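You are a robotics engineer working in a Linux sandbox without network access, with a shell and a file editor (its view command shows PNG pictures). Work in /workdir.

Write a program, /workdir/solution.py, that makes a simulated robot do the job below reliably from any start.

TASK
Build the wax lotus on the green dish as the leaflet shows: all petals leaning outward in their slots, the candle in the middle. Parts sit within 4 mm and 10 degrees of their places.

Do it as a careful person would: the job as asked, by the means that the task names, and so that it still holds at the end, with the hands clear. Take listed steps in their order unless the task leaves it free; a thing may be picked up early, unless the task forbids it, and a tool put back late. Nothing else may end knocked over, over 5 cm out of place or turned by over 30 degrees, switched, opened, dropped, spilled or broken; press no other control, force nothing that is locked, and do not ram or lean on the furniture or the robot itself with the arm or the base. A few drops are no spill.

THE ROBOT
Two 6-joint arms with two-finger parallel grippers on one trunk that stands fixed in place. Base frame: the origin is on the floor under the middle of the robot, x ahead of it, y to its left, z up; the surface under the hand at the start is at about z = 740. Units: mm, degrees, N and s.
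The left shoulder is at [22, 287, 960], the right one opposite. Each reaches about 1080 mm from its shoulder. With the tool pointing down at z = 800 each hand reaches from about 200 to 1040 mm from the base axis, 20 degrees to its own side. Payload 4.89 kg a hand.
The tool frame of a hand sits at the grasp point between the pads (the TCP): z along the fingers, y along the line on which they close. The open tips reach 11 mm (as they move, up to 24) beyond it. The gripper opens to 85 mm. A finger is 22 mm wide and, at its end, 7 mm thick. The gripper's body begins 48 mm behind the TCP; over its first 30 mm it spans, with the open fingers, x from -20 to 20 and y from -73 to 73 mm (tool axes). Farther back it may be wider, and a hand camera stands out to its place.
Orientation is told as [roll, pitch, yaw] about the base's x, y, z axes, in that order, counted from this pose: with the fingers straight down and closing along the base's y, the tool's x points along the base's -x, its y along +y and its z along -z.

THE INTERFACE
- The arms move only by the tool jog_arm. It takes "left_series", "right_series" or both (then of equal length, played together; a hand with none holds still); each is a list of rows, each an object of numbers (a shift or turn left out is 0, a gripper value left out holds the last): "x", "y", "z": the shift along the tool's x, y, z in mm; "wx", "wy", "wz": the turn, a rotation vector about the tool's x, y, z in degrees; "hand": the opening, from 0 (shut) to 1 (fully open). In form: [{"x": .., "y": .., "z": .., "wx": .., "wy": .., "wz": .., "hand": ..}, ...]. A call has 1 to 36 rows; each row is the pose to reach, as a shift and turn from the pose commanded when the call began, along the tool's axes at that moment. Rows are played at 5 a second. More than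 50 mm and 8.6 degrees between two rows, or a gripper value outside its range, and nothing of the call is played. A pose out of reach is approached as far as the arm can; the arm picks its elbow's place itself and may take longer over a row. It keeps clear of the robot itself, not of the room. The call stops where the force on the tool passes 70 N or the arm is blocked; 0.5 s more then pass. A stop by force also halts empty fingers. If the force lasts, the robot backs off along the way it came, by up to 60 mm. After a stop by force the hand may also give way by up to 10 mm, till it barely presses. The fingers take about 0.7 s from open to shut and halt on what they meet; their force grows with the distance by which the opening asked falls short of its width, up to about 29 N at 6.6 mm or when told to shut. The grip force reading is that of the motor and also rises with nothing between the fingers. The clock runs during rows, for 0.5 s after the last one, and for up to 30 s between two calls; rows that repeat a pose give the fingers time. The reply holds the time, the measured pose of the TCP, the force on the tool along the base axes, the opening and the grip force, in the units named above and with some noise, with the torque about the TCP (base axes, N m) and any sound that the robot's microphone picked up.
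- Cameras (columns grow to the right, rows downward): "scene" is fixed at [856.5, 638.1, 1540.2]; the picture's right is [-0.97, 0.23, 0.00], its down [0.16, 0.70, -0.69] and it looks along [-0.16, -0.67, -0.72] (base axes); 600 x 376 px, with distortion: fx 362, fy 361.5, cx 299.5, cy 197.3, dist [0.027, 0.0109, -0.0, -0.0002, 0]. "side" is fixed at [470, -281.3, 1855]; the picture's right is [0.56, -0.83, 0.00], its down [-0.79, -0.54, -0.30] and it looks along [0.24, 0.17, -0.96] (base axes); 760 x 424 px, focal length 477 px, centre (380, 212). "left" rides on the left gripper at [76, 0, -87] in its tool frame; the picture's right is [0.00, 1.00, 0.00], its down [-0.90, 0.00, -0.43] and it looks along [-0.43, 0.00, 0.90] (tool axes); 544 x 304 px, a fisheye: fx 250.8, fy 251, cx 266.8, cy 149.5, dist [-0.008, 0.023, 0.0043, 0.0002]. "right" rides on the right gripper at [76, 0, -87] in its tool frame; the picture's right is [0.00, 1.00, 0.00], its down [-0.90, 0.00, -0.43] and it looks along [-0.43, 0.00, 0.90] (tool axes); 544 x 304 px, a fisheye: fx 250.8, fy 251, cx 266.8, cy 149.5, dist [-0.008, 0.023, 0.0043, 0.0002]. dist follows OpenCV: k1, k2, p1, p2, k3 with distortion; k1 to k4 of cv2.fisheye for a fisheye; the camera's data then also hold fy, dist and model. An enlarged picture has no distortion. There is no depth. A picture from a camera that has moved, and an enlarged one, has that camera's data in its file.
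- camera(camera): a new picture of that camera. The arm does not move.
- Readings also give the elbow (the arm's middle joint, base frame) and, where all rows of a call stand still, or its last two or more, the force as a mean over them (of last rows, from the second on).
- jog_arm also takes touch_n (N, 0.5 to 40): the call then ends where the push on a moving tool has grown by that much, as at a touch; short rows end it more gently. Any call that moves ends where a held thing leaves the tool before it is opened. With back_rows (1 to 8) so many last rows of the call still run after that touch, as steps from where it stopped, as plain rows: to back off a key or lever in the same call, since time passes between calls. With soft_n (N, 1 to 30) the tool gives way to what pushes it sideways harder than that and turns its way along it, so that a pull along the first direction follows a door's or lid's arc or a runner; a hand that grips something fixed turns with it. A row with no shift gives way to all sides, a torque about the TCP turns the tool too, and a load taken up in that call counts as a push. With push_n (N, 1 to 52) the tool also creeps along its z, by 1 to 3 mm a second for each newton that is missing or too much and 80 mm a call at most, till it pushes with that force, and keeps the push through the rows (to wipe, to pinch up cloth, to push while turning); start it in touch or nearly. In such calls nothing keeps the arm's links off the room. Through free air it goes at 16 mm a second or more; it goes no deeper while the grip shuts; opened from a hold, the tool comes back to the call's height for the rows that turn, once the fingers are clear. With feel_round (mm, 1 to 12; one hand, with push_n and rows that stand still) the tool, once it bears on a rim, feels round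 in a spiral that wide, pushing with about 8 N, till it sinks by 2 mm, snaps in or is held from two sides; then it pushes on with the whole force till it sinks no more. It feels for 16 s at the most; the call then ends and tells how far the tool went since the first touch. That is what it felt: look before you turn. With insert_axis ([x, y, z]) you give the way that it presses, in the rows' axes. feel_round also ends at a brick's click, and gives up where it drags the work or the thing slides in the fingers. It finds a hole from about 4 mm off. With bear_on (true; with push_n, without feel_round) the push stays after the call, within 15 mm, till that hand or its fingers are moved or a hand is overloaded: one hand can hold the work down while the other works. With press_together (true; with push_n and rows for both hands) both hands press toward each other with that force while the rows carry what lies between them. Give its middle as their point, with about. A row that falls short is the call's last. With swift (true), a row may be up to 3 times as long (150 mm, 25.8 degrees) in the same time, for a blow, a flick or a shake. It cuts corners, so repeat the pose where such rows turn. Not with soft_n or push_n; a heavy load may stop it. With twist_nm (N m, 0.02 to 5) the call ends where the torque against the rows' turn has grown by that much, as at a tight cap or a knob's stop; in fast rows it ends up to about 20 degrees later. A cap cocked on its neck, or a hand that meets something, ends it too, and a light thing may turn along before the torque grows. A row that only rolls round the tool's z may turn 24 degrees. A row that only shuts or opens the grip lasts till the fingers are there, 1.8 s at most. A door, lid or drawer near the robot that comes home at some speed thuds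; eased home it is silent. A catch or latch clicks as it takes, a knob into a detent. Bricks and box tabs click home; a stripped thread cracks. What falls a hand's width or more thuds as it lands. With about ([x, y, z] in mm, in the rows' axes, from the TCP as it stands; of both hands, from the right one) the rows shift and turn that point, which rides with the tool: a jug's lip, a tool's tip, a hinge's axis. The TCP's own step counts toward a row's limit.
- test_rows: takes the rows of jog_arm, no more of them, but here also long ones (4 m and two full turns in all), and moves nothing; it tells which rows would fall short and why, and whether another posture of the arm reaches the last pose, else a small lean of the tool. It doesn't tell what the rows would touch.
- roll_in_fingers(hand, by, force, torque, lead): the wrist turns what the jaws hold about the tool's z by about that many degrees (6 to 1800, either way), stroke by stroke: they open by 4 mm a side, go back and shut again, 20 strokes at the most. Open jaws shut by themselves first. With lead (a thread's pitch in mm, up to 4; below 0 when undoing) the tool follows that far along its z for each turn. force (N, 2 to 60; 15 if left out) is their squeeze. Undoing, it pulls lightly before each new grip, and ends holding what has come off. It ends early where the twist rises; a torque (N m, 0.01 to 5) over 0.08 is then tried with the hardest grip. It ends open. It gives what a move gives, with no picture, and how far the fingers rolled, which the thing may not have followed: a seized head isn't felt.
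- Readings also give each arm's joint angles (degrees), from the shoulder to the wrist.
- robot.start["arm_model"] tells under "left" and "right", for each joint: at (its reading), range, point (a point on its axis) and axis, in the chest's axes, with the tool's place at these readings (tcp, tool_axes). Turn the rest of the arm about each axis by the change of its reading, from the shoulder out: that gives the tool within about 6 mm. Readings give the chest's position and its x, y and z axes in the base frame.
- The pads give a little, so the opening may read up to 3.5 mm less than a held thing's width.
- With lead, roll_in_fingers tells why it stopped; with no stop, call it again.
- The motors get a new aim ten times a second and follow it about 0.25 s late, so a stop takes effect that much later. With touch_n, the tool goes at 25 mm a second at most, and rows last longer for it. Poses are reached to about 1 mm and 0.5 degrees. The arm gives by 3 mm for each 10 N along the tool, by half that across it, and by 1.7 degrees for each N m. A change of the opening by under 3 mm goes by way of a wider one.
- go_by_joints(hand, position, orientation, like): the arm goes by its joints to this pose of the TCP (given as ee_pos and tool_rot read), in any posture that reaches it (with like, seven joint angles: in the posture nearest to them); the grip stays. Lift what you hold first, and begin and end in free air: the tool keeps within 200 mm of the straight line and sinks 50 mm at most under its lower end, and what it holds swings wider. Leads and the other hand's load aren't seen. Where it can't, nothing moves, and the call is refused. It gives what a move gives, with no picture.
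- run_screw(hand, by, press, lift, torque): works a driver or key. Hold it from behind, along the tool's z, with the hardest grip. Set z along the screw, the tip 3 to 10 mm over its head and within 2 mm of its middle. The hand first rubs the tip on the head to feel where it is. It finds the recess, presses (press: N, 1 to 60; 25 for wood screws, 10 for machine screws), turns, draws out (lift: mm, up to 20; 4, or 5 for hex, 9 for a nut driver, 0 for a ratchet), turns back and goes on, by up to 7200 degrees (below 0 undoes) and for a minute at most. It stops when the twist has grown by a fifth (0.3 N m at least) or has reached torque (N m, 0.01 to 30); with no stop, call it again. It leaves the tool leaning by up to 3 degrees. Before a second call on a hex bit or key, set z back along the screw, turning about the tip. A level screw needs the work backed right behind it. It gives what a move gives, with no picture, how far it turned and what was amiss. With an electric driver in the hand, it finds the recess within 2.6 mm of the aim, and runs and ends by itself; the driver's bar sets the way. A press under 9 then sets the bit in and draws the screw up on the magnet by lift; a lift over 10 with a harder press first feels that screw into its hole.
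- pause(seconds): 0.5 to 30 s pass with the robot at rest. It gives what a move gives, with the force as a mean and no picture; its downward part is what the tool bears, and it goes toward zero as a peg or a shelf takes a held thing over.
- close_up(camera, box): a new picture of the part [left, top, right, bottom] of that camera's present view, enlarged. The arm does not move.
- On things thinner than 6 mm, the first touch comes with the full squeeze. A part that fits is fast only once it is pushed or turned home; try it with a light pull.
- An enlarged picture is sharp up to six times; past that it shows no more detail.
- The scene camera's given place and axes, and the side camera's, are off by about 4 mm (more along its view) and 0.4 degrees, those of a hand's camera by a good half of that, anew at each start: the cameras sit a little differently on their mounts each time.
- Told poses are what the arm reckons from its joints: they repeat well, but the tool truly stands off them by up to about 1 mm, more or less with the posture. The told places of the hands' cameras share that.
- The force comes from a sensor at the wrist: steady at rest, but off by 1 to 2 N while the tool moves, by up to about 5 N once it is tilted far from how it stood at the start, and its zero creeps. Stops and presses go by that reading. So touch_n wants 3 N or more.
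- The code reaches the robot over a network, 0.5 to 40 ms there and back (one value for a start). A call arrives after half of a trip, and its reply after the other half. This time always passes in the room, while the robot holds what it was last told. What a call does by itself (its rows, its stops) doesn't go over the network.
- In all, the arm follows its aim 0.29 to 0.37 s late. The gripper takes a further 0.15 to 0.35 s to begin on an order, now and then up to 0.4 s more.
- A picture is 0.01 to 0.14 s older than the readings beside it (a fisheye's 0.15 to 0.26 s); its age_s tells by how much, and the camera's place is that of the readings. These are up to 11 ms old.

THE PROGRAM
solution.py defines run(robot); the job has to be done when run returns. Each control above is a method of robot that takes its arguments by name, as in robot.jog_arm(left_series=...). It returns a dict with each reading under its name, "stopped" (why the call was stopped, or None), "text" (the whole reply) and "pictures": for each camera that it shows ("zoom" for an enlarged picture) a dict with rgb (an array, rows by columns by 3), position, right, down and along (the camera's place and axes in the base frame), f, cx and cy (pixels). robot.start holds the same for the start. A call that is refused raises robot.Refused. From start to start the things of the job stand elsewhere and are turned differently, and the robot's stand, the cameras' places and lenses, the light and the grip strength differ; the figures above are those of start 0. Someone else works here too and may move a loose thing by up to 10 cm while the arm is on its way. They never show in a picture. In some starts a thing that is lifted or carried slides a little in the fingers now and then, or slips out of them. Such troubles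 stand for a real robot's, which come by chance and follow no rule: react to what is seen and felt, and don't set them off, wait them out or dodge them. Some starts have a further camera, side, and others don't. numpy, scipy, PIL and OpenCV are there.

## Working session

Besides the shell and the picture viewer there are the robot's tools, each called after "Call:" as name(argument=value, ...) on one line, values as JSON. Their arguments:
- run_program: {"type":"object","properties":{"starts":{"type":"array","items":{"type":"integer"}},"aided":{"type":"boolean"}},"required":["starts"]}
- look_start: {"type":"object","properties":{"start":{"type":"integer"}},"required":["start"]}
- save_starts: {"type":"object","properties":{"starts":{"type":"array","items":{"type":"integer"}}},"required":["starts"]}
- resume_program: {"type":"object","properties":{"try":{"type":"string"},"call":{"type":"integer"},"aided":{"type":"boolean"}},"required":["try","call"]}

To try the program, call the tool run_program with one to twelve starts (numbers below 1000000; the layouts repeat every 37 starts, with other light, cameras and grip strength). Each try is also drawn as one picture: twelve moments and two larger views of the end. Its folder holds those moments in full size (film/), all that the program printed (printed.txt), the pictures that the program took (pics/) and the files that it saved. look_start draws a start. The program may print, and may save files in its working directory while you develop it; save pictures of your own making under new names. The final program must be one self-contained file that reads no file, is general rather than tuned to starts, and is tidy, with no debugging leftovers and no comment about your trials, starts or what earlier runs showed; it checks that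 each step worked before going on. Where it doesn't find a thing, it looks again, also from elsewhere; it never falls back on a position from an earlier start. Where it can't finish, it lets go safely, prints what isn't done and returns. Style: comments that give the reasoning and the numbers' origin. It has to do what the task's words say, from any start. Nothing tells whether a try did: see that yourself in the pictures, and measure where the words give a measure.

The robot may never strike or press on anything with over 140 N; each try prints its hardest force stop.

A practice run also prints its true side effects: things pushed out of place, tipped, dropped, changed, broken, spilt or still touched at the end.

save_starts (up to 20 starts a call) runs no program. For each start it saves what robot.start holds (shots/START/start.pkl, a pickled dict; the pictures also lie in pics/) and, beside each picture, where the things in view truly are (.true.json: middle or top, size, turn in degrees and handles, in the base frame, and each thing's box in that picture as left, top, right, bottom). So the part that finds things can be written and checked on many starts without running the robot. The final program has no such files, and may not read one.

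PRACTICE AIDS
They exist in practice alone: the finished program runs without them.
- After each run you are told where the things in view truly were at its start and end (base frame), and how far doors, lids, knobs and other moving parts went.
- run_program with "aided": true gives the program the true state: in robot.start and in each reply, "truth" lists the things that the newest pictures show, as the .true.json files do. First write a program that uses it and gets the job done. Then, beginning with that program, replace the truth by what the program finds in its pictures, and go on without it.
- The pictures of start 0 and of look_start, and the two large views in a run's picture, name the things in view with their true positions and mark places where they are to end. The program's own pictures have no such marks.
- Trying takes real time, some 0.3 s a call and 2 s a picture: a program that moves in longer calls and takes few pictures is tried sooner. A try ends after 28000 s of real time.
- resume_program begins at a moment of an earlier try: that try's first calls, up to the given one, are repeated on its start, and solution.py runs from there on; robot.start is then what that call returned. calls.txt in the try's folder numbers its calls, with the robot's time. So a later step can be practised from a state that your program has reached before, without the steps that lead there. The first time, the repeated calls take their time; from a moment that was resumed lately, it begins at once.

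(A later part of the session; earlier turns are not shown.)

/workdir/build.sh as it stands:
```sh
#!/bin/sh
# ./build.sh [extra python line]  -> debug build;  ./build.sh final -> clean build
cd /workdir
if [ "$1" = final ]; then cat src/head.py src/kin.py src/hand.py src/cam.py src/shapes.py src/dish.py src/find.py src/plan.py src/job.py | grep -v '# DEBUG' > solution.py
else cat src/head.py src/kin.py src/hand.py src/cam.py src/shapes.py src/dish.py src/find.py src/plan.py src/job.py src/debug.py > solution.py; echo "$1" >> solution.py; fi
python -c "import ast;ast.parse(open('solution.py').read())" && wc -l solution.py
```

```bash
cd /workdir; ./build.sh; for s in 0 1 3 5 6 9; do echo "=== $s"; grep -E "PLANTED|REFOUND|LEFT|TRACE|not in its" runs/021_start$s/log.txt | cut -c14-330 | sed 's/array//g; s/  */ /g'; c=$(grep PLANTED runs/021_start$s/log.txt | grep -o ' c[0-9]*' | head -1 | tr -d ' c'); python tmp/ep.py 021_start$s all $c 9999 | sed 's/rack [0-9.]* \[[^]]*\]//g; s/  */ /g' | cut -c1-215 | grep -v PLANTED; done
```

```text
2425 solution.py
=== 0
c435 ## PLANTED [('pink', ([-47.4, 106.8, 8.3])), ('white', ([-120.7, -48.1, 4.3])), ('candle', ([116.3, -0.3, 42.8]))]
c468 ## REFOUND [('pink', ([-46.7, 106.5, 8.3])), ('candle', ([115.8, -0.2, 43. ])), ('white', ([-120. , -49.4, 4.3]))]
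c550 ## LEFT [] {'red': 0, 'pink': 6, 'white': 5, 'candle': 1}
c435 seat.95v138 OK8
c468 layi Fc.79v154 (866,-95,783) R top 0.01 t0/0 [top 0 w22] H.66v156 put5 srch0651
c489 layi Fp.95v160 (704,11,748) R collar 1.56 t8/70 [collar 0 w15] out [-31.2 18. 2. ] H.92v162 put3 srch0651
c512 push Fw.92v166 push [ 630.3 -144.3 744.3] [ 617.3 -111.8 767.2] [ -0. -46. 0.] T-0.2 pushed 0.58 [-0.8 0.6 0. ] [ 617.1 -157.2 766.7] srch0651
c529 layi Fw.92v171 (633,-179,744) R collar 1.51 t0/80 T-0.1 [collar 1 w15] H.59v173(2mm 73deg) put44 srch0651 LEFT [] {'red': 0, 'pink': 6, 'white': 5, 'candle': 1} fl847/1158 not done (experiment); parts missing f
=== 1
c404 ## PLANTED [('pink', ([-80.3, -88.7, 8.3])), ('white', ([ 49. , -106.8, 5.5])), ('white', ([105.6, 71.3, 5.8]))]
c438 ## REFOUND [('white', ([105.7, 71.9, 5.6])), ('pink', ([-80.3, -89.3, 8.3])), ('white', ([ 48.2, -107. , 4.3]))]
c628 ## LEFT [] {'red': 0, 'pink': 6, 'white': 6, 'candle': 1}
c404 seat.95v127 OK8
c438 push Fw.67v143 push [ 799.2 -151.7 744.3] [ 837.7 -132.8 768.6] [-10. -17.3 0. ] T-1.2 pushed 0.32 [ 3. -1.9 0.7] [ 828.2 -150.1 767. ] srch0661
c454 layi Fp.97v148 (670,-134,748) R collar 1.56 t8/70 [collar 0 w15] out [-8.5 -8.5 2. ] H.83v150(1mm 16deg) put3 srch0661
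c476 layi Fw.88v154 (857,27,744) R ends 6.43 t0/79 T-0.5 [ends 1 w68] H.59v156 put3 srch0661
c499 push Fw.64v160 push [ 798.6 -152.2 745.6] [ 786.6 -173.5 774.5] [ 14.4 -39.5 0. pushed -0.37 [ 3.4 -0.9 1. ] [ 801.8 -213.1 774.9] srch0661
c515 layi Fc.80v165 (905,-50,783) R top 0.19 t15/15 [top 1 w22] H.77v167 put6 srch0661
c536 push Fw.63v171 push [ 798.7 -151.7 745.4] [ 826.6 -138.4 774.5] [ 6.9 -39.4 0. ] pushed -0.23 [ 3.6 -2.1 -1.3] [ 833.6 -178. 774.3] srch0661
c552 push Fw.61v176 push [ 798.8 -152.1 745.5] [ 763.4 -157.1 768.5] [ 21.4 -18. 0. ] T-1.5 pushed 0.31 [ 2.9 -1.8 0.3] [ 785.1 -174.4 766.5] srch0661
c568 push Fw.78v181 push [ 809.3 -156. 744.3] [ 840.3 -124.9 768.5] [-15.7 -43.2 0. ] T-1.7 pushed 18.86 [ 3.1 -2.8 0.4] [ 831.4 -150.5 767.4] srch0661
c584 push Fw.78v186 push [ 805.2 -161.4 744.3] [ 822.6 -123. 768.6] [-20. -34.6 0. ] T-1.2 pushed 0.10 [ 3.2 -2.2 -0.2] [ 802. -157.2 766.1] srch0661
c600 layi Fw.84v191 (806,-171,744) R ends 6.29 t0/79 T-0.2 [ends 0 w68] H.73v193 put3 srch0661 srch0661 LEFT [] {'red': 0, 'pink': 6, 'white': 6, 'candle': 1} fl949/1169 not done (experiment); parts missing from the
=== 3
c315 ## PLANTED [('pink', ([ 22.1, -118.1, 8.3])), ('pink', ([-99.4, 66.2, 8.3])), ('white', ([ 88.1, -85. , 4.3])), ('white', ([-114.8, -43.3, 4.3])), ('candle', ([122.5, -61.2, 43. ]))]
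c348 ## REFOUND [('pink', ([-99.3, 66.7, 8.3])), ('candle', ([123.3, -60.5, 42.9])), ('pink', ([ 22.5, -117.8, 8.3])), ('white', ([-114.4, -43.2, 5.3])), ('white', ([ 88.7, -84.5, 4.4]))]
c597 ## LEFT [('white', ([120.6, -39.5, 4.6]), 7)] {'red': 1, 'pink': 6, 'white': 5, 'candle': 1}
c315 seat.95v101 OK8
c348 layi Fp.93v117 (651,22,748) L edges 1.37 t38/100 [edges 1 w44] out [15. 26. 2.] H.88v119 put4 srch0651
c370 layi Fp.97v123 (773,-163,748) R collar 1.51 t2/60 [collar 1 w15] out [-20.8 -12. 2. ] H.74v125 put4 srch0651
c394 push Fw.72v129 push [ 838.8 -129.7 744.3] [ 787.8 -157. 766.8] [39.4 6.9 0. ] T-1.7 pushed 18.97 [ 0.2 -1.1 0.4] [ 808.6 -153.6 765.5] srch0651
c411 push Fw.85v134 push [636. -88.3 745.5] [ 650.9 -127.2 768. ] [-30.9 36.8 0. ] T-1.2 pushed -0.46 [ 0.1 -1. 1.3] [619.9 -90. 766.7] srch0651
c427 layi Fc.89v139 (876,-103,783) R top 0.00 t0/0 [top 1 w22] H.77v141 put5 srch0651
c448 push Fw.80v145 push [ 845.5 -127.4 744.3] [ 812.8 -157.6 767.4] [34.6 20. 0. ] T-0.6 pushed 20.43 [ 0.1 -0.1 0. ] [ 829.8 -147.9 766.9] srch0651
c464 push Fw.90v150 push [615.5 -62.3 745.5] [ 625.9 -102.7 768.1] [-16.4 45.1 0. ] T-0.9 pushed -0.09 [ 0. -1.2 0.4] [608.9 -57.7 767.1] srch0651
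c480 push Fw.83v155 push [ 852.7 -120.7 744.3] [ 824.6 -154.8 768.1] [30.6 25.7 0. ] T-0.6 pushed 14.28 [-0.4 0.3 -0.1] [ 844.3 -138.3 767.8] srch0651
c496 push Fw.68v160 push [ 858.6 -112.3 744.3] [ 839.9 -141.7 767.9] [43.3 25. 0. ] T-1.6 pushed 19.00 [ 0.1 -0.2 -1.1] [ 866.7 -126.1 764.8] srch0651
c512 layi Fw.94v165 (601,-33,744) R edges 4.90 t9/70 T-0.3 [edges 1 w32] H.77v167 put2 srch0651
c533 push Fw.70v171 push [867. -97.9 744.3] [ 856.1 -127.5 768.3] [33.7 28.3 0. ] T-0.9 pushed 39.65 [0.3 0.5 1. ] [ 859.1 -124.4 766.1] srch0651
c549 push Fw.63v176 push [867.1 -96.8 745.4] [ 836.8 -130.2 767.4] [34.6 20. 0. ] T-0.7 pushed 6.01 [ 0.3 0. -0.7] [ 866.2 -113.1 767.3] srch0651
c565 layi Fw.80v181
c569 layi Fr.97v183 (676,-75,787) R edges 1.64 t4/0 [edges 0 w50] H.78v185 put4 srch1651 srch1651 LEFT [('white', array([120.6, -39.5, 4.6]), 7)] {'red': 1, fl909/1213 not done (experiment); parts missing from the d
=== 5
c370 ## PLANTED [('pink', ([-77.2, -94.7, 8.3])), ('white', ([ 65.1, -111.9, 11.6])), ('white', ([-115.7, 22.4, 4.3]))]
c403 ## REFOUND [('white', ([ 65. , -111.4, 11. ])), ('pink', ([-76.9, -94. , 8.3])), ('white', ([-115.1, 22.8, 4.4]))]
c623 ## LEFT [] {'red': 0, 'pink': 6, 'white': 5, 'candle': 1}
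c370 seat.96v117 OK8
c403 push Fw.90v133 push [534.7 -72.7 745.4] [ 525. -103.7 766.8] [-20. 34.6 0. ] T-2.1 pushed 0.60 [0.3 1.1 0.1] [505.4 -69.5 763.9] srch0651
c421 layi Fp.95v138 (573,-190,748) R collar 1.64 t8/70 [collar 1 w15] out [-12. 0. 2.] H.86v140 put3 srch0651
c443 push Fw.77v144 push [ 715.2 -206.4 751.5] [ 747.3 -175.9 768.4] [-34.7 -41.4 0. T-0.7 pushed -0.03 [0.3 0.3 0.5] [ 712.6 -217.3 767.5] srch0651
c460 push Fw.89v149 push [535.6 -58.1 744.3] [518.5 -84.7 768.5] [-14.4 39.5 0. ] T-0.9 pushed -0.04 [-0.3 -0.6 0.4] [503.6 -45.4 768.2] srch0651
c477 layi Fc.94v154 (777,-25,783) L top 0.01 t0/0 [top 1 w22] H.71v156 put6 srch0651
c497 layi Fw.90v160 (537,-53,746) L edges 1.62 t37/40 T-0.5 [edges 0 w32] out [-17.4 4.7 2. ] H.85v162 put3 srch0651
c519 push Fw.80v166 push [ 697.5 -236.9 744.3] [ 715.2 -264.3 765.4] [-16.7 19.9 0. ] T0.0 pushed -0.53 [ 0.4 -0.1 0.3] [ 697.9 -244.2 765.5] srch0651
c536 push Fw.79v171 push [ 690.9 -219.2 744.3] [ 665.9 -212. 768.5] [ 23. -19.3 0. ] T-1.0 pushed -0.57 [-1. -0.2 1.4] [ 689.1 -231.9 767.1] srch0651
c552 push Fw.85v176 push [ 702.6 -242.5 744.3] [ 698.6 -271.4 765.4] [ 0. 26. 0.] T-0.1 pushed -0.69 [-0.3 0.3 1.2] [ 698.7 -244.7 765.1] srch0651
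c568 push Fw.84v181 push [ 703.1 -219.9 744.3] [ 723. -193.4 768.6] [-15. -26. 0.] T-0.7 pushed -0.26 [0.1 0.9 0.8] [ 708.2 -219.8 767.6] srch0651
c584 push Fw.69v186 push [ 700.5 -238. 744.3] [ 649.5 -238. 765.4] [28. 0. 0.] T-0.8 pushed 0.34 [-0.6 -0.4 -0.2] [ 677.1 -236.6 764.9] srch0651
c602 layi Fw.86v191 (718,-237,744) R collar 7.47 t9/80 T-0.1 [collar 0 w16] H.62v193 put6 srch0651 LEFT [] {'red': 0, 'pink': 6, 'white': 5, 'candle': 1} fl869/1179 not done (experiment); parts missing from the dish
=== 6
c356 ## PLANTED [('pink', ([-116.6, -20.5, 8.3])), ('candle', ([138. , -0.9, 42.8]))]
c390 ## REFOUND [('candle', ([137.4, -1.6, 43.4])), ('pink', ([-116.2, -20.9, 8.3]))]
c451 ## LEFT [] {'red': 0, 'pink': 6, 'white': 5, 'candle': 1}
c356 seat.98v114 OK8
c390 push Fp.98v130 push [633.9 -16.1 748.3] [648.3 -56.7 766.8] [-43.3 25. 0. ] T-0.4 pushed -0.06 [-1.2 -1.4 -0.4] [604.7 -32.1 766.5] srch0651
c408 layi Fc.83v135 (888,4,784) R top 0.20 t15/15 [top 1 w22] H.72v137 put6 srch0651
c429 layi Fp.96v141 (609,9,748) L edges 3.65 t52/10 T-0.7 [edges 1 w44] H.82v143 put-0 srch0651 LEFT [] {'red': 0, 'pink': 6, 'white': 5, 'candle': 1} fl901/1174 not done (experiment); parts missing from the dish: {
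=== 9
c356 ## PLANTED [('pink', ([-113.4, 37.7, 8.3])), ('pink', ([96.5, 67.6, 8.3])), ('white', ([-91.3, -83.1, 4.6])), ('candle', ([122.9, -31.5, 43. ]))]
c390 ## REFOUND [('pink', ([96.4, 67.6, 8.3])), ('pink', ([-113.2, 37.7, 8.3])), ('candle', ([122.5, -30.6, 43.2])), ('white', ([-91.1, -83.1, 4.3]))]
c550 ## LEFT [] {'red': 0, 'pink': 6, 'white': 5, 'candle': 1}
c356 seat.97v113 OK8
c390 layi Fp.94v129 (797,22,748) R collar 4.38 t8/70 [collar 1 w15] out [12.7 12.7 2. ] H.95v131 put4 srch0651
c413 layi Fp.98v135 (587,-7,748) L collar 1.56 t8/70 [collar 0 w15] out [-29. -7.8 2. ] H.74v137 put4 srch0651
c434 push Fw.87v141 push [ 609.7 -127.3 744.3] [ 638.1 -149.9 766.6] [-39.4 6.9 0. ] T-0.6 pushed 0.28 [-0.1 3.2 1.7] [ 598.9 -143.4 766.1] srch0651
c451 layi Fc.94v146 (823,-76,783) R top 0.00 t0/0 [top 0 w22] H.69v148 put6 srch0651
c471 push Fw.83v152 push [ 612.1 -158.1 745.1] [ 654.8 -174.3 767.7] [-40. 0. 0.] T-0.1 pushed 14.49 [0.1 1.5 0.5] [ 629.3 -174.7 768.5] srch0651
c489 layi Fw.88v157 (595,-114,744) R collar 6.14 t9/80 T-0.7 [collar 1 w16] out [-17.4 -4.7 2. ] H.57v159 put6 srch0651
c512 push Fw.81v163 push [ 601.1 -153.6 744.3] [ 630.2 -179.6 765.4] [-41.6 24. 0. ] T-0.5 pushed 0.24 [ 0.9 0.2 -0.3] [ 588.9 -155.7 765.1] srch0651
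c529 layi Fw.90v168 (584,-131,744) R edges 2.19 t0/80 T-0.3 [edges 0 w32] H.77v170 put2 srch0651 LEFT [] {'red': 0, 'pink': 6, 'white': 5, 'candle': 1} fl822/1172 not done (experiment); parts missing from the dish: 
```

```bash
cd /workdir && ls && wc -l src/*.py solution.py && ls runs | tail -20
```

```text
build.sh
pics
runs
shots
solution.py
src
src_014
src_019
start0
tmp
    64 src/base.py
   182 src/cam.py
    73 src/debug.py
   127 src/dish.py
    17 src/ex1.py
    20 src/ex2.py
    54 src/ex3.py
    33 src/ex4.py
    29 src/ex5.py
    27 src/ex6.py
    53 src/ex7.py
    25 src/ex8.py
    28 src/exlib.py
    65 src/exp_eave.py
    53 src/exp_ins.py
   368 src/find.py
    55 src/hand.py
    29 src/head.py
   811 src/job.py
   188 src/kin.py
   461 src/plan.py
   130 src/shapes.py
  2425 solution.py
  5317 total
019_start15
019_start18
019_start7
019_start8
020_start20
020_start21
020_start22
020_start23
020_start24
020_start25
020_start26
020_start27
021_start0
021_start1
021_start22
021_start25
021_start3
021_start5
021_start6
021_start9
```

```bash
cd /workdir && cat src/job.py
```

```text
# ---------------------------------------------------------------- a hand with its camera and its load
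# How far a part may lie off its expected place between the pads, by the sort of grasp: in mm along and degrees
# about the tool's axes. Flat pads square it up, so mainly the turn about the closing line is free.
IN_HAND = {'edges': (2.5, 0.4, 2, 2, 6, 3), 'tip': (1.5, 0.3, 1.2, 1.5, 3, 0.5), 'top': (1, 0.3, 0.4, 0.5, 1, 0.1),
           'collar': (2, 0.4, 2, 3, 8, 6), 'flat': (2, 0.4, 2, 3, 8, 3), 'side': (3, 1, 3, 8, 8, 8),
           'ends': (2, 0.4, 2, 4, 12, 3)}
# The turns from which a part that has slid in the fingers is sought.
SLIDES = [(0, 20, 0), (0, -20, 0), (0, 0, 0), (15, 0, 0), (-15, 0, 0), (0, 0, 15), (0, 0, -15),
          (0, 45, 0), (0, -45, 0), (0, 75, 0), (0, -75, 0)]
# A right fit of a held part rates at least this. White wax shows only faintly against the table.
SURE = {'red': 0.7, 'pink': 0.7, 'white': 0.44, 'candle': 0.6}
# A slot tapers for 4 mm and then leaves about 1.2 mm and 4 degrees of play each way. Where a tab
# sticks, it is tried anew by one such step: mm across, mm outward, degrees of twist.
PECKS = np.array([(0, 0, 0), (0, 1, 0), (0, -1, 0), (1.2, 0, 0), (-1.2, 0, 0), (0, 0, 3.5), (0, 0, -3.5)])


class Hand(Arm):
    def __init__(self, robot, side):
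        super().__init__(robot, side)
        self.home = Pose(DOWN, [330, -self.sign * 370, 1050])
        self.lens = robot.start['pictures'][side]
        self.mount, self.table, self.other = Pose(), None, None
        self.part = self.grasp = None                   # what it holds, and how

    def carried(self, pose=None):
        """The held part, with the tool where it is or at a pose."""
        return self.part.at((pose or self.pose) @ self.grasp.settled.inv())

    def hold(self, part, grasp, pose):
        """Note that the part is held by this sort of grasp, and that it now is at this pose."""
        self.part = part
        self.grasp = Grasp(part.kind, grasp.name, pose.inv() @ self.pose, round(max(self.width, 2)), grasp.play)

    def fit_load(self, views, spread, slide=None):
        """The held part, fitted from where it was between the pads, or from that place turned by slide."""
        pads, part = self.pose @ Pose(p=[0, 0, tip_reach(self.width) - 7]), self.carried()
        slack = (1.2,) * 3 * (views[0].table is not views[-1].table)        # the two arms differ by that much
        if slide:
            part.pose = pads @ Pose(turn(slide)) @ pads.inv() @ part.pose
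        return fit(part.in_any_light(), views, (8, 5, 3, 2, 1.2, 0.8)[not slide:], (*spread, *slack), pads.R, pads.p)

    def balls(self, pose):
        """Balls around the arm with its fingers and its load, or None where it cannot stand so."""
        balls = arm_balls(self, pose, self.width)
        ends = [(*pose([0, side * (self.width / 2 + 5), 0]), 26) for side in (1, -1)]
        return None if balls is None else np.r_[balls, ends + ([(*self.carried(pose).middle, 48)] if self.part else [])]

    def raised(self, pose):
        """The pose, lifted if need be till the fingers and the load pass over all that stands on the table."""
        low = min(finger_tips(pose, round(self.width)), self.carried(pose).lowest if self.part else NEVER)
        return pose.shifted(UP * max(0, CRUISE - low))

    def check_load(self, why):
        if self.part and (self.width < 1 or 'left the tool' in (why or '')):
            raise Trouble(f'the {self.part.kind} part has left the fingers')

    def go(self, *goals, **options):
        """A move that is expected to meet nothing."""
        why = self.move(*goals, **options)
        self.check_load(why)
        if why:
            raise Trouble(why)

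    def feel(self, goal, force=4, step=4):
        """Move slowly until something is touched. Returns how far short of the goal that was."""
        way = unit(goal.p - self.aim.p + 1e-9)
        self.check_load(self.move(goal, step=step, rest=1, touch_n=force))
        return (goal.p - self.pose.p) @ way

    def descend(self, pose, shut):
        """Feel forward to a pose at which the fingers are to shut so far. Tells whether nothing was in the way."""
        if finger_tips(pose, round(self.opening), shut) > TABLE + 1.5:
            short = self.feel(pose)
            if short > 0.7:
                self.move(self.aim.backed(0.4), rest=1)
            return short < 3
        # The finger tips are to end just over the table, so they feel for it, down to 2.5 mm under its expected height.
        steep, over = -pose.R[2, 2], finger_tips(pose, round(self.opening)) - TABLE
        higher = self.feel(pose.backed(-(over + 2.5) / steep)) * steep - 2.5
        note('table', higher)  # DEBUG
        if higher < 2.2:
            self.go(pose.shifted(UP * higher), rest=1)
        return higher < 2.2

    def box_around(self, point, radius):
        """The box that holds a ball in the fisheye's picture, where a ray lands at f times its angle."""
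        local = (self.pose @ CAMERA).inv()(point)
        off_axis = math.radians(angle(local, UP)) * unit(local[:2] + 1e-9)
        centre = [self.lens['cx'], self.lens['cy']] + self.lens['f'] * off_axis
        size = np.array(self.lens['rgb'].shape[1::-1]) - 1
        half = min(self.lens['f'] * radius / np.linalg.norm(local), size[1] / 2)
        centre = np.clip(centre, half, size - half)
        return [int(v) for v in (*(centre - half), *(centre + half))]


def table_colour(picture):
    """The commonest colour in a picture of the table."""
    pixels = picture['rgb'][::3, ::3].reshape(-1, 3) + 1.
    colour = np.median(pixels, 0)
    for _ in range(3):
        off = np.log(pixels / colour)
        colour = np.median(pixels[(np.ptp(off, axis=1) < 0.12) & (abs(off[:, 1]) < 0.3)], 0)
    return colour


# ---------------------------------------------------------------- the job
class Job:
    def __init__(self, robot):
        self.robot = robot
        self.hands = right, left = Hand(robot, 'right'), Hand(robot, 'left')
        right.other, left.other = left, right
        self.things, self.dish, self.leaflet = [], None, None
        self.borders = (0., 2000., -2000., 2000.)       # open, until they have been seen
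        self.known = set()                              # all parts that have ever been found
        self.doubts = []                                # places where something unexplained was seen
        self.failed = []                                # tool poses of grasps that did not work
        self.rack_places = {}                           # where the racks stood at first
        self.outdated = False                           # whether a rack has been moved since the last survey
        self.pushed = []                                # places and directions of earlier pushes
        # What a step can end in. The last three come of measuring a thing that no picture shows.
        self.setbacks = (Trouble, robot.Refused, ValueError, IndexError, cv2.error)

    def loose(self, kind=None):
        return [thing for thing in self.things if thing.kind in ([kind] if kind else COUNTS) and thing.slot is None]

    def built(self):
        return [thing for thing in self.things if thing.slot is not None]

    def racks(self):
        return [thing for thing in self.things if thing.kind == 'wood']

    def flower(self):
        return [self.dish] + self.built()

    def free_slots(self, kind):
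        taken = [thing.slot for thing in self.built() if thing.kind == kind]
        return [(index, mouth) for index, mouth in enumerate(mouths_of(kind, self.dish.pose)) if index not in taken]

    # ------------------------------------------------------------ getting about
    def clearance(self, hand, poses, room):
        """The least gap that the arm leaves to the room and to the other arm on these poses."""
        other, gap = hand.other.balls(hand.other.pose), NEVER
        for pose in poses:
            balls = hand.balls(hand.eased(pose))
            if balls is None:
                return -NEVER
            gap = min(gap, room.body_gap(balls), NEVER if other is None else ball_gap(balls, other))
        return gap

    def room_for(self, hand):
        return Room([thing for thing in self.things if thing not in (hand.part, hand.other.part)], self.borders)

    def route(self, hand, goal):
        """Poses that lead to a goal: up, across and down; if that is barred, by way of upright poses nearer home."""
        room, start, end = self.room_for(hand), hand.raised(hand.aim), hand.raised(goal)

        def nearer(pose, share, rise):
            p = pose.p + (hand.home.p - pose.p) * share + UP * rise
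            return hand.pose_of(p, -UP, hand.roll(pose))

        ways = [[], *([nearer(pose, share, rise) for pose in ends]
                      for share, rise in ((0, 0), (0.2, 0), (0, 100), (0.4, 60), (0.7, 0))
                      for ends in ([end], [start], [start, end]))]
        first, last = (self.clearance(hand, [pose], room) for pose in (start, end))
        needed = min(15, last - 1, max(first - 1, -10))
        best = (-10., None)
        for way in ways:
            stops = [start, *way, end]
            poses = [pose for a, b in zip(stops, stops[1:]) for pose in hand.line(a, b, 30.)]
            # An arm that stands too near to something may leave by any way that makes it no worse.
            poses = itertools.dropwhile(lambda pose: first - 1 <= self.clearance(hand, [pose], room) < -9, poses)
            gap = self.clearance(hand, poses, room)
            if gap > best[0]:
                best = (gap, stops)
                if gap >= needed:
                    break
        if best[1] is None:
            raise Trouble('no free way for the arm')
        return best[1] + [goal]

    def travel(self, hand, goal, **options):
        hand.go(*self.route(hand, goal), **options)

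    def park(self, hand):
        if hand.aim.gap(hand.home)[0] > 10:
            # The roll is kept within a quarter turn, which keeps the camera off the wall and the trunk.
            self.travel(hand, hand.pose_of(hand.home.p, -UP, float(np.clip(hand.roll(hand.aim), -90, 90))))

    # ------------------------------------------------------------ looking
    def zoom(self, hand, box):
        picture = self.robot.close_up(camera=hand.side, box=box)['pictures']['zoom']
        if hand.table is None:
            hand.table = table_colour(picture)
        screens = [(each.pose, hand_boxes(round(each.width))) for each in self.hands]
        screens += [leaflet_screen(self.leaflet)] if self.leaflet else []
        return View(picture, hand.table, hand.pose, hand.mount, screens)

    def look(self, hand, point, radius):
        return self.zoom(hand, hand.box_around(point, radius))

    def stand_for(self, hand, point, yaw, slant, distance, above=8.):
        """Go to a viewpoint, or to a like one that the arm can take. Tells whether there was one."""
        room = self.room_for(hand)
        changes = itertools.product(range(0, 45, 5), (0, -30, 30, -60, 60))
        for more, turned in sorted(changes, key=lambda change: change[0] + abs(change[1]) / 3):
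            pose = viewpoint(point, yaw + turned, slant + more, distance, above)
            if hand.joints(pose) and self.clearance(hand, [pose], room) > 15:
                self.travel(hand, pose, opening=85, rest=3)
                return True
        return False

    def find_dish(self, hand):
        """Roughly where the dish is, from high over the middle of the table, or else from beside that."""
        for x, y in ((680, -50), (680, -250), (680, 150), (480, -50), (850, -50)):
            if self.stand_for(hand, np.array([x, y, TABLE]), 0, 5, 450, 13):
                near = green_spot(self.zoom(hand, [120, 0, 420, 180]))
                if near is not None:
                    return near
        raise Trouble('the dish was not found')

    def calibrate(self, hand):
        """Four views of the dish's rims tell its pose and how the camera really sits on the hand."""
        self.park(hand.other)
        for shift in (0, 20, -20):
            near = self.find_dish(hand)
            middle = near + 30 * UP
            views = [self.look(hand, middle, 85)
                     for yaw, slant, distance in ((0, 5, 230), (0, 40, 240), (75, 30, 220), (-75, 30, 220))
                     if self.stand_for(hand, middle, yaw + shift + 25 * hand.sign, slant, distance)]
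            pose = search_dish(views[0], near)
            fits = [fit_dish(views, pose, reaches, calibrate=True)
                    for reaches in ((3, 2, 1.2, 0.8), (4.5, 3, 2, 1.5, 1.2, 0.8))]
            pose, mount, agreeing, shown = max(fits, key=lambda result: result[2])
            note('calibrated', hand.side, pose.p, turn_of(pose.R)[2], mount.p, turn_of(mount.R), agreeing, shown)  # DEBUG
            if agreeing > 0.65 * shown:                 # nine in ten agree with a right fit
                break
        else:
            raise Trouble('the dish does not look as expected')
        # The two arms differ by up to 3 mm on where the dish is. More than that means that it has been moved.
        moved = self.dish is not None and self.dish.pose.gap(pose)[0] > 6
        if self.dish is None or moved:
            self.dish = Thing('green', Pose(pose.R, [*pose.p[:2], TABLE]), dish_shape())
            self.things = [self.dish]
        hand.mount, hand.offset = mount, hand.offset + self.dish.pose.p - pose.p
        hand.read(hand.reply)
        hand.aim = hand.pose
        if moved:
            self.calibrate(hand.other)

    def sweep(self, hand, shift=0):
        """Six views that cover this hand's half of the table."""
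        self.park(hand.other)
        views = []
        for x, y, slant in ((-200, 130, 0), (30, 130, 5), (270, 130, 22), (270, 360, 22), (30, 360, 5), (-200, 360, 0)):
            point = self.dish.pose.p + [x - shift / 2, -hand.sign * (y + shift), 0]
            if self.stand_for(hand, point, 20 * hand.sign * (y < 200), slant, 400 / math.cos(math.radians(slant)), 5):
                views.append(self.zoom(hand, [122, 0, 412, 280]))
        self.park(hand)
        return views

    def take_stock(self, views):
        """Build the picture of the table anew from views of all of it."""
        grid = plan_grid(self.dish.pose.p, 480, 680, 4, TABLE)
        if self.leaflet is None:
            self.borders, self.leaflet = find_borders(views, grid), find_leaflet(views, grid)
            for view in views:
                view.screens += [leaflet_screen(self.leaflet)] if self.leaflet else []
        self.things = [*self.flower(), *find_racks(views, grid + 8 * UP)] + [self.leaflet] * bool(self.leaflet)
        self.rack_places, self.outdated = {rack.shape: rack.pose.p for rack in self.racks()} | self.rack_places, False
        self.doubts = discover([view.behind(self.flower()) for view in views], self.things, self.borders)
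        self.note_finds()
        print('found', {kind: len(self.loose(kind)) for kind in COUNTS})
< truncated lines 275-512 >
...    cost = Planner(self, part).meeting_cost(giver, giver.grasp, grasp, part.pose)
            if cost < NEVER and gap_between(giver.grasp, grasp) > 1:
                self.close_on(taker, part, grasp)
                self.let_go(giver, giver.grasp.opening + 2, 90)
                self.measure_held(taker)
                return taker
            self.park(taker)
        raise Trouble(f'no way to pass the {part.kind} part over')

    def aim_at(self, hand, index, wary=True):
        """From one picture, measure the dish and the held part. Returns the slot's mouth as this arm reckons it,
        and whether the part was found about where it had been in the fingers."""
        part, spread = hand.carried(), np.array(IN_HAND[hand.grasp.name])
        view = self.look(hand, part.pose(15 * UP), 70).behind(self.built() + [part])
        dish, *_ = fit_dish([view], self.dish.pose, (2.5, 1.5, 0.8), (1.2, 1.2, 0.7, 0.3))
        note('dish', dish.p - self.dish.pose.p, *_[1:])  # DEBUG
        found = hand.fit_load([view.behind(self.flower())], 0.6 * spread)
        snap('held', found, part)  # DEBUG
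        good, near = found.quality > SURE[part.kind], found.pose.gap(part.pose)[0] < spread[0]
        # A petal that is held by its tip shows only its edge, which is easily mixed up with the petals behind it.
        if good and (near or hand.grasp.name != 'tip' or not wary):
            hand.hold(hand.part, hand.grasp, found.pose)
        return mouths_of(part.kind, dish)[index], good and near

    def set_in(self, hand, index, spin, shown):
        """Set the held part, turned by spin, into a slot and let go. Tells False if it has to be measured anew first.

        shown tells how often that has been done. The first time after, a slide on the way here is believed."""
        part, sink = hand.part, SINK[hand.part.kind]
        mouth = mouths_of(part.kind, self.dish.pose)[index]
        # A petal that is held by its edges pivots inward under a push, so it does better to meet the outer rim.
        bias = 0.6 * (hand.grasp.name == 'edges')
        tab = lambda: mouth.inv()(hand.carried().pose.p)

        def at(height, x=0., y=0., twist=0.):
            goal = mouth @ Pose(rot_z(spin + twist), [x, y + bias, height])
            return hand.eased(goal @ hand.grasp.settled, goal.p)

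        self.travel(hand, hand.raised(at(30)), rest=3)
        view = self.look(hand, (hand.carried().middle + self.dish.pose.p + 40 * UP) / 2, 105)
        if not self.dish_is_there([view.behind(self.built() + [hand.carried()])]):
            raise Trouble('the dish is not where it was')
        mouth = mouths_of(part.kind, self.dish.pose)[index]
        steady = False
        if hand.feel(at(25), force=6, step=5) < 3:
            hand.go(at(25), rest=2)
            mouth, steady = self.aim_at(hand, index, wary=shown != 1)
            note('aim', tab(), turn_of((mouth.inv() @ hand.carried().pose).R))  # DEBUG
        elif shown:
            raise Trouble('something lies over the slot')
        if steady or shown:
            hand.go(at(20), rest=0)
            hand.feel(at(4))
            for peck in [*PECKS, *2 * PECKS[1:]] if shown else PECKS[:5]:
                if peck.any():
                    hand.go(hand.aim.shifted(2 * UP), at(tab()[2] + 2, *peck), rest=0)
                # 5 N is safely under the 8 N at which a red petal pivots between the pads.
                hand.feel(at(-sink - 3, *peck), force=5, step=2)
                note('down', *peck[:2], -tab()[2], peck[2], hand.force)  # DEBUG
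                if tab()[2] < 3.5 - sink:
                    mouth = self.aim_at(hand, index)[0]
                    note('in', tab(), turn_of((mouth.inv() @ hand.carried().pose).R))  # DEBUG
                    break
            if tab()[2] < 4 - sink and math.hypot(*tab()[:2]) < 5:
                self.let_go(hand, hand.grasp.release)
                part.pose = seated(part.kind, mouths_of(part.kind, self.dish.pose)[index])
                part.slot, part.moves = index, 0
                return True
        hand.go(hand.raised(hand.aim), step=6)
        return False

    def put_down(self, hand):
        """Lay the held part on a free patch of the table."""
        part = hand.part
        pose = Planner(self, part).best_spot(hand, hand.grasp)
        if pose is None:
            raise Trouble('no free patch on the table')
        self.travel(hand, pose.shifted(45 * UP))
        hand.feel(pose.shifted(-5 * UP))
        note('put down', pose.p, hand.pose.p[2] - pose.p[2] + 5)  # DEBUG
        part.pose = hand.carried().pose
        self.let_go(hand, min(85, hand.grasp.opening + (4 if hand.grasp.name == 'edges' else 25)))

    def move_aside(self, part):
        print(f'laying a {part.kind} part down elsewhere')
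        stirs_flower = self.in_flower(part)
        hand = self.pick(part, Planner.best_pick)
        if hand:
            part.moves += 1
            self.put_down(hand)
            self.search(part.middle)
            if stirs_flower:
                self.search(self.dish.pose.p)

    def nudge(self, part):
        """Push a part away from what hems it in, with the shut fingers."""
        print(f'pushing a {part.kind} part into the open')
        part.moves += 1
        hand, pose, *_ = Planner(self, part).best_push(self.hands)
        if hand:
            self.park(hand.other)
            hover = hand.eased(Pose(pose.R, part.middle).backed(HOVER))
            self.find_again(part, self.two_views(hand, part, hover, 60))
            hand, pose, shift, point = Planner(self, part).best_push([hand])
        if not hand:
            raise Trouble(f'the {part.kind} part is out of reach')
        self.pushed.append((point, unit(shift)))
        self.travel(hand, pose.backed(HOVER), opening=0)
        hand.go(pose.backed(36), step=30)
        note('push', part.middle, pose.p, shift)  # DEBUG
        if hand.descend(pose, 0):
            hand.feel(hand.aim.shifted(shift))
            note('pushed', (pose.p + shift - hand.pose.p) @ unit(shift), hand.force, hand.pose.p)  # DEBUG
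        free = hand.aim.shifted(UP - 2 * unit(shift))
        hand.go(free, free.backed(80), step=15)
        self.search(part.middle + shift / 2)

    def build_in(self, part):
        hand, shown = self.pick(part, Planner.best_plan), 0
        if not hand:
            return
        for _ in range(4):
            planner = Planner(self, part)
            cost, index, spin = planner.best_slot(hand, hand.grasp)
            note('slot', index, cost)  # DEBUG
            if cost > 6 and planner.best_meeting(hand, hand.grasp)[0] < cost:
                hand, shown = self.pass_over(hand), 0
            elif cost < NEVER and self.set_in(hand, index, spin, shown):
                if self.sits_well(part, [self.look(hand, part.middle, 65)]) or self.inspect():
                    print(f'{part.kind} part {len(self.built())} is in place')
                return
            elif cost == NEVER and shown:
                break
            else:
                note('show')  # DEBUG
                self.show(hand)
                shown += 1
        part.moves += 1
        raise Trouble(f'the {part.kind} part does not go into a slot')

    # ------------------------------------------------------------ the order of things
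    def from_dish(self, point):
        return np.linalg.norm((point - self.dish.pose.p)[:2])

    def in_flower(self, part):
        """Whether a part is on the dish, or under the red petals' eaves and has withstood all attempts."""
        return self.from_dish(part.middle) < (DISH_RADIUS + 10 if part.moves < 6 else EAVES)

    def in_the_way(self, part):
        """Whether a part that is needed later would touch the red petals, or be hard to get once they stand."""
        ring = [Thing('red', seated('red', mouth)) for _, mouth in self.free_slots('red')]
        if not ring or part.kind == 'red' or part.moves > 2 or self.from_dish(part.middle) > 210:
            return False
        gap = Room(ring, self.borders).part_gap(part.cloud)
        cost = lambda more: Planner(self, part, more).best_pick(self.hands)[0]
        return gap < 8 or covered(part, ring) or cost(ring) > min(5.5, cost([]) + 1)

    def next_move(self, kind):
        """What to do next towards this kind: a method, and the part to apply it to. Parts near the dish go first.

        The more often a part has been handled in vain, the more risk is accepted, but others may then go first."""
        options, waits = [], lambda part: part.moves > 2 and not self.in_flower(part)
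        for part in sorted(self.loose(), key=lambda part: (waits(part), self.from_dish(part.middle))):
            urgent = self.in_flower(part) or self.in_the_way(part)
            if urgent or part.kind == kind:
                planner = Planner(self, part)
                method, rate, limit = (self.build_in, planner.best_plan, 7.5) if part.kind == kind else \
                    (self.move_aside, planner.best_pick, 5.5)
                cost = rate(self.hands)[0] + planner.hindrance - 2 * part.moves
                if cost < limit:
                    return method, part
                options = [(cost, part)] + options * (not urgent)
                if urgent:
                    break
        # Only hard cases are left. Lay the part down anew, or first take away what lies next to it, or push it.
        part = min(options, key=by_cost)[1]
        room = Room([part], self.borders)
        for other in sorted(self.loose(), key=lambda other: (other is not part, room.part_gap(other.cloud))):
            if room.part_gap(other.cloud) < 20 and (other is part or other.moves < 3):
                planner = Planner(self, other)
                if planner.best_pick(self.hands)[0] + planner.hindrance - 2 * part.moves < 6.5:
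                    return self.move_aside, other
        if self.in_flower(part) and self.built():
            # There is no room to push in the flower, so that is taken apart, in the reverse order of building.
            order = lambda other: (-list(COUNTS).index(other.kind), other.moves, room.part_gap(other.cloud))
            return self.move_aside, min(self.built(), key=order)
        return self.nudge, part

    def empty_hands(self):
        """Lay down what the hands still hold and park them. Returns the places where parts may now lie."""
        places = []
        for hand in sorted(self.hands, key=lambda hand: hand.part is not None):
            if hand.part:
                hand.grip(0)
                if hand.width > 1:
                    hand.go(hand.raised(hand.aim), step=8)
                    self.put_down(hand)
                else:
                    self.things.remove(hand.part)
                    hand.part = None
                places.append(hand.pose.p)
            self.park(hand)
        return places

    def survey(self, shift):
        self.inspect()
        self.take_stock([view for hand in self.hands for view in self.sweep(hand, shift)])

    def recover(self, place, streak):
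        """After a trouble, look anew where things may have changed; if troubles follow each other, everywhere."""
        places = [hand.pose.p for hand in self.hands if hand.part]
        at_dish = any(self.from_dish(point) < 170 for point in places)
        places = self.empty_hands() or [place]
        if streak % 3 == 0:
            self.survey((40, -40)[streak % 2])
        elif at_dish:
            self.inspect()
        for point in places:
            self.search(point)

    def look_for(self, kind, attempt):
        """Look for missing parts: where something unexplained was seen, in and under the flower, and everywhere."""
        around = self.dish.pose.p + [0 * UP, *(rot_z(bearing) @ [105, 0, 0] for bearing in (50, -50, 180, 115, -115))]
        doubts = list(around) * (attempt % 3 == 2) + [place for seen, place in self.doubts if seen == kind]
        while doubts and not self.loose(kind):
            place = doubts.pop()
            doubts = [other for other in doubts if np.linalg.norm(other - place) > 80]
            self.search(place)
        if self.free_slots(kind) and not self.loose(kind):
            self.survey((0, 40, -40)[attempt % 3])

    def first_look(self):
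        """Calibrate both cameras and survey the table."""
        for shift in (0, 40, -40):
            try:
                views = []
                for hand in self.hands:
                    self.calibrate(hand)
                    views += self.sweep(hand, shift)
                return self.take_stock(views)
            except self.setbacks as trouble:
                print('trouble:', str(trouble)[:120])
                blame(trouble)  # DEBUG
        raise Lost('the table could not be surveyed')

    def build(self):
        """Fill the slots ring by ring, in the leaflet's order, till a last look finds all in place."""
        streak, searches, place = 0, 0, self.dish.pose.p
        for _ in range(90):                             # 20 steps do it where nothing is in the way
            try:
                if streak:
                    self.recover(place, streak)
                if self.outdated:
                    self.survey(0)
                kind = next((kind for kind in COUNTS if self.free_slots(kind)), None)
                if kind is None:
                    if self.inspect():
                        return
                elif self.loose(kind):
                    method, part = self.next_move(kind)
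                    place = part.middle
                    method(part)
                elif (searches := searches + 1) < 8:
                    self.look_for(kind, searches)
                else:
                    raise Lost(f'a {kind} part is nowhere to be found')
                streak = 0
            except self.setbacks as trouble:
                print('trouble:', str(trouble)[:120])
                blame(trouble)  # DEBUG
                streak += 1
                if streak > 10:
                    break
        raise Lost('too many steps have failed')

    def finish(self):
        """Leave the hands empty and clear of the work. With no free patch in reach, a part is set down on the spot."""
        for _ in range(2):
            try:
                return self.empty_hands()
            except self.setbacks:
                for hand in self.hands:
                    if hand.part:
                        hand.move(hand.aim.shifted(UP * (TABLE - hand.carried().lowest)), step=4, touch_n=4)
                        hand.grip(min(85, hand.width + 15))
                        hand.part = None
                    hand.move(hand.raised(hand.aim), step=15)


def run(robot):
    job = Job(robot)
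    try:
        job.first_look()
        job.build()
        print('the lotus is built')
    except Lost as reason:
        missing = {kind: len(job.free_slots(kind)) for kind in COUNTS} if job.dish else COUNTS
        print(f'not done ({reason}); parts missing from the dish: {missing}')
    finally:
        job.finish()
```

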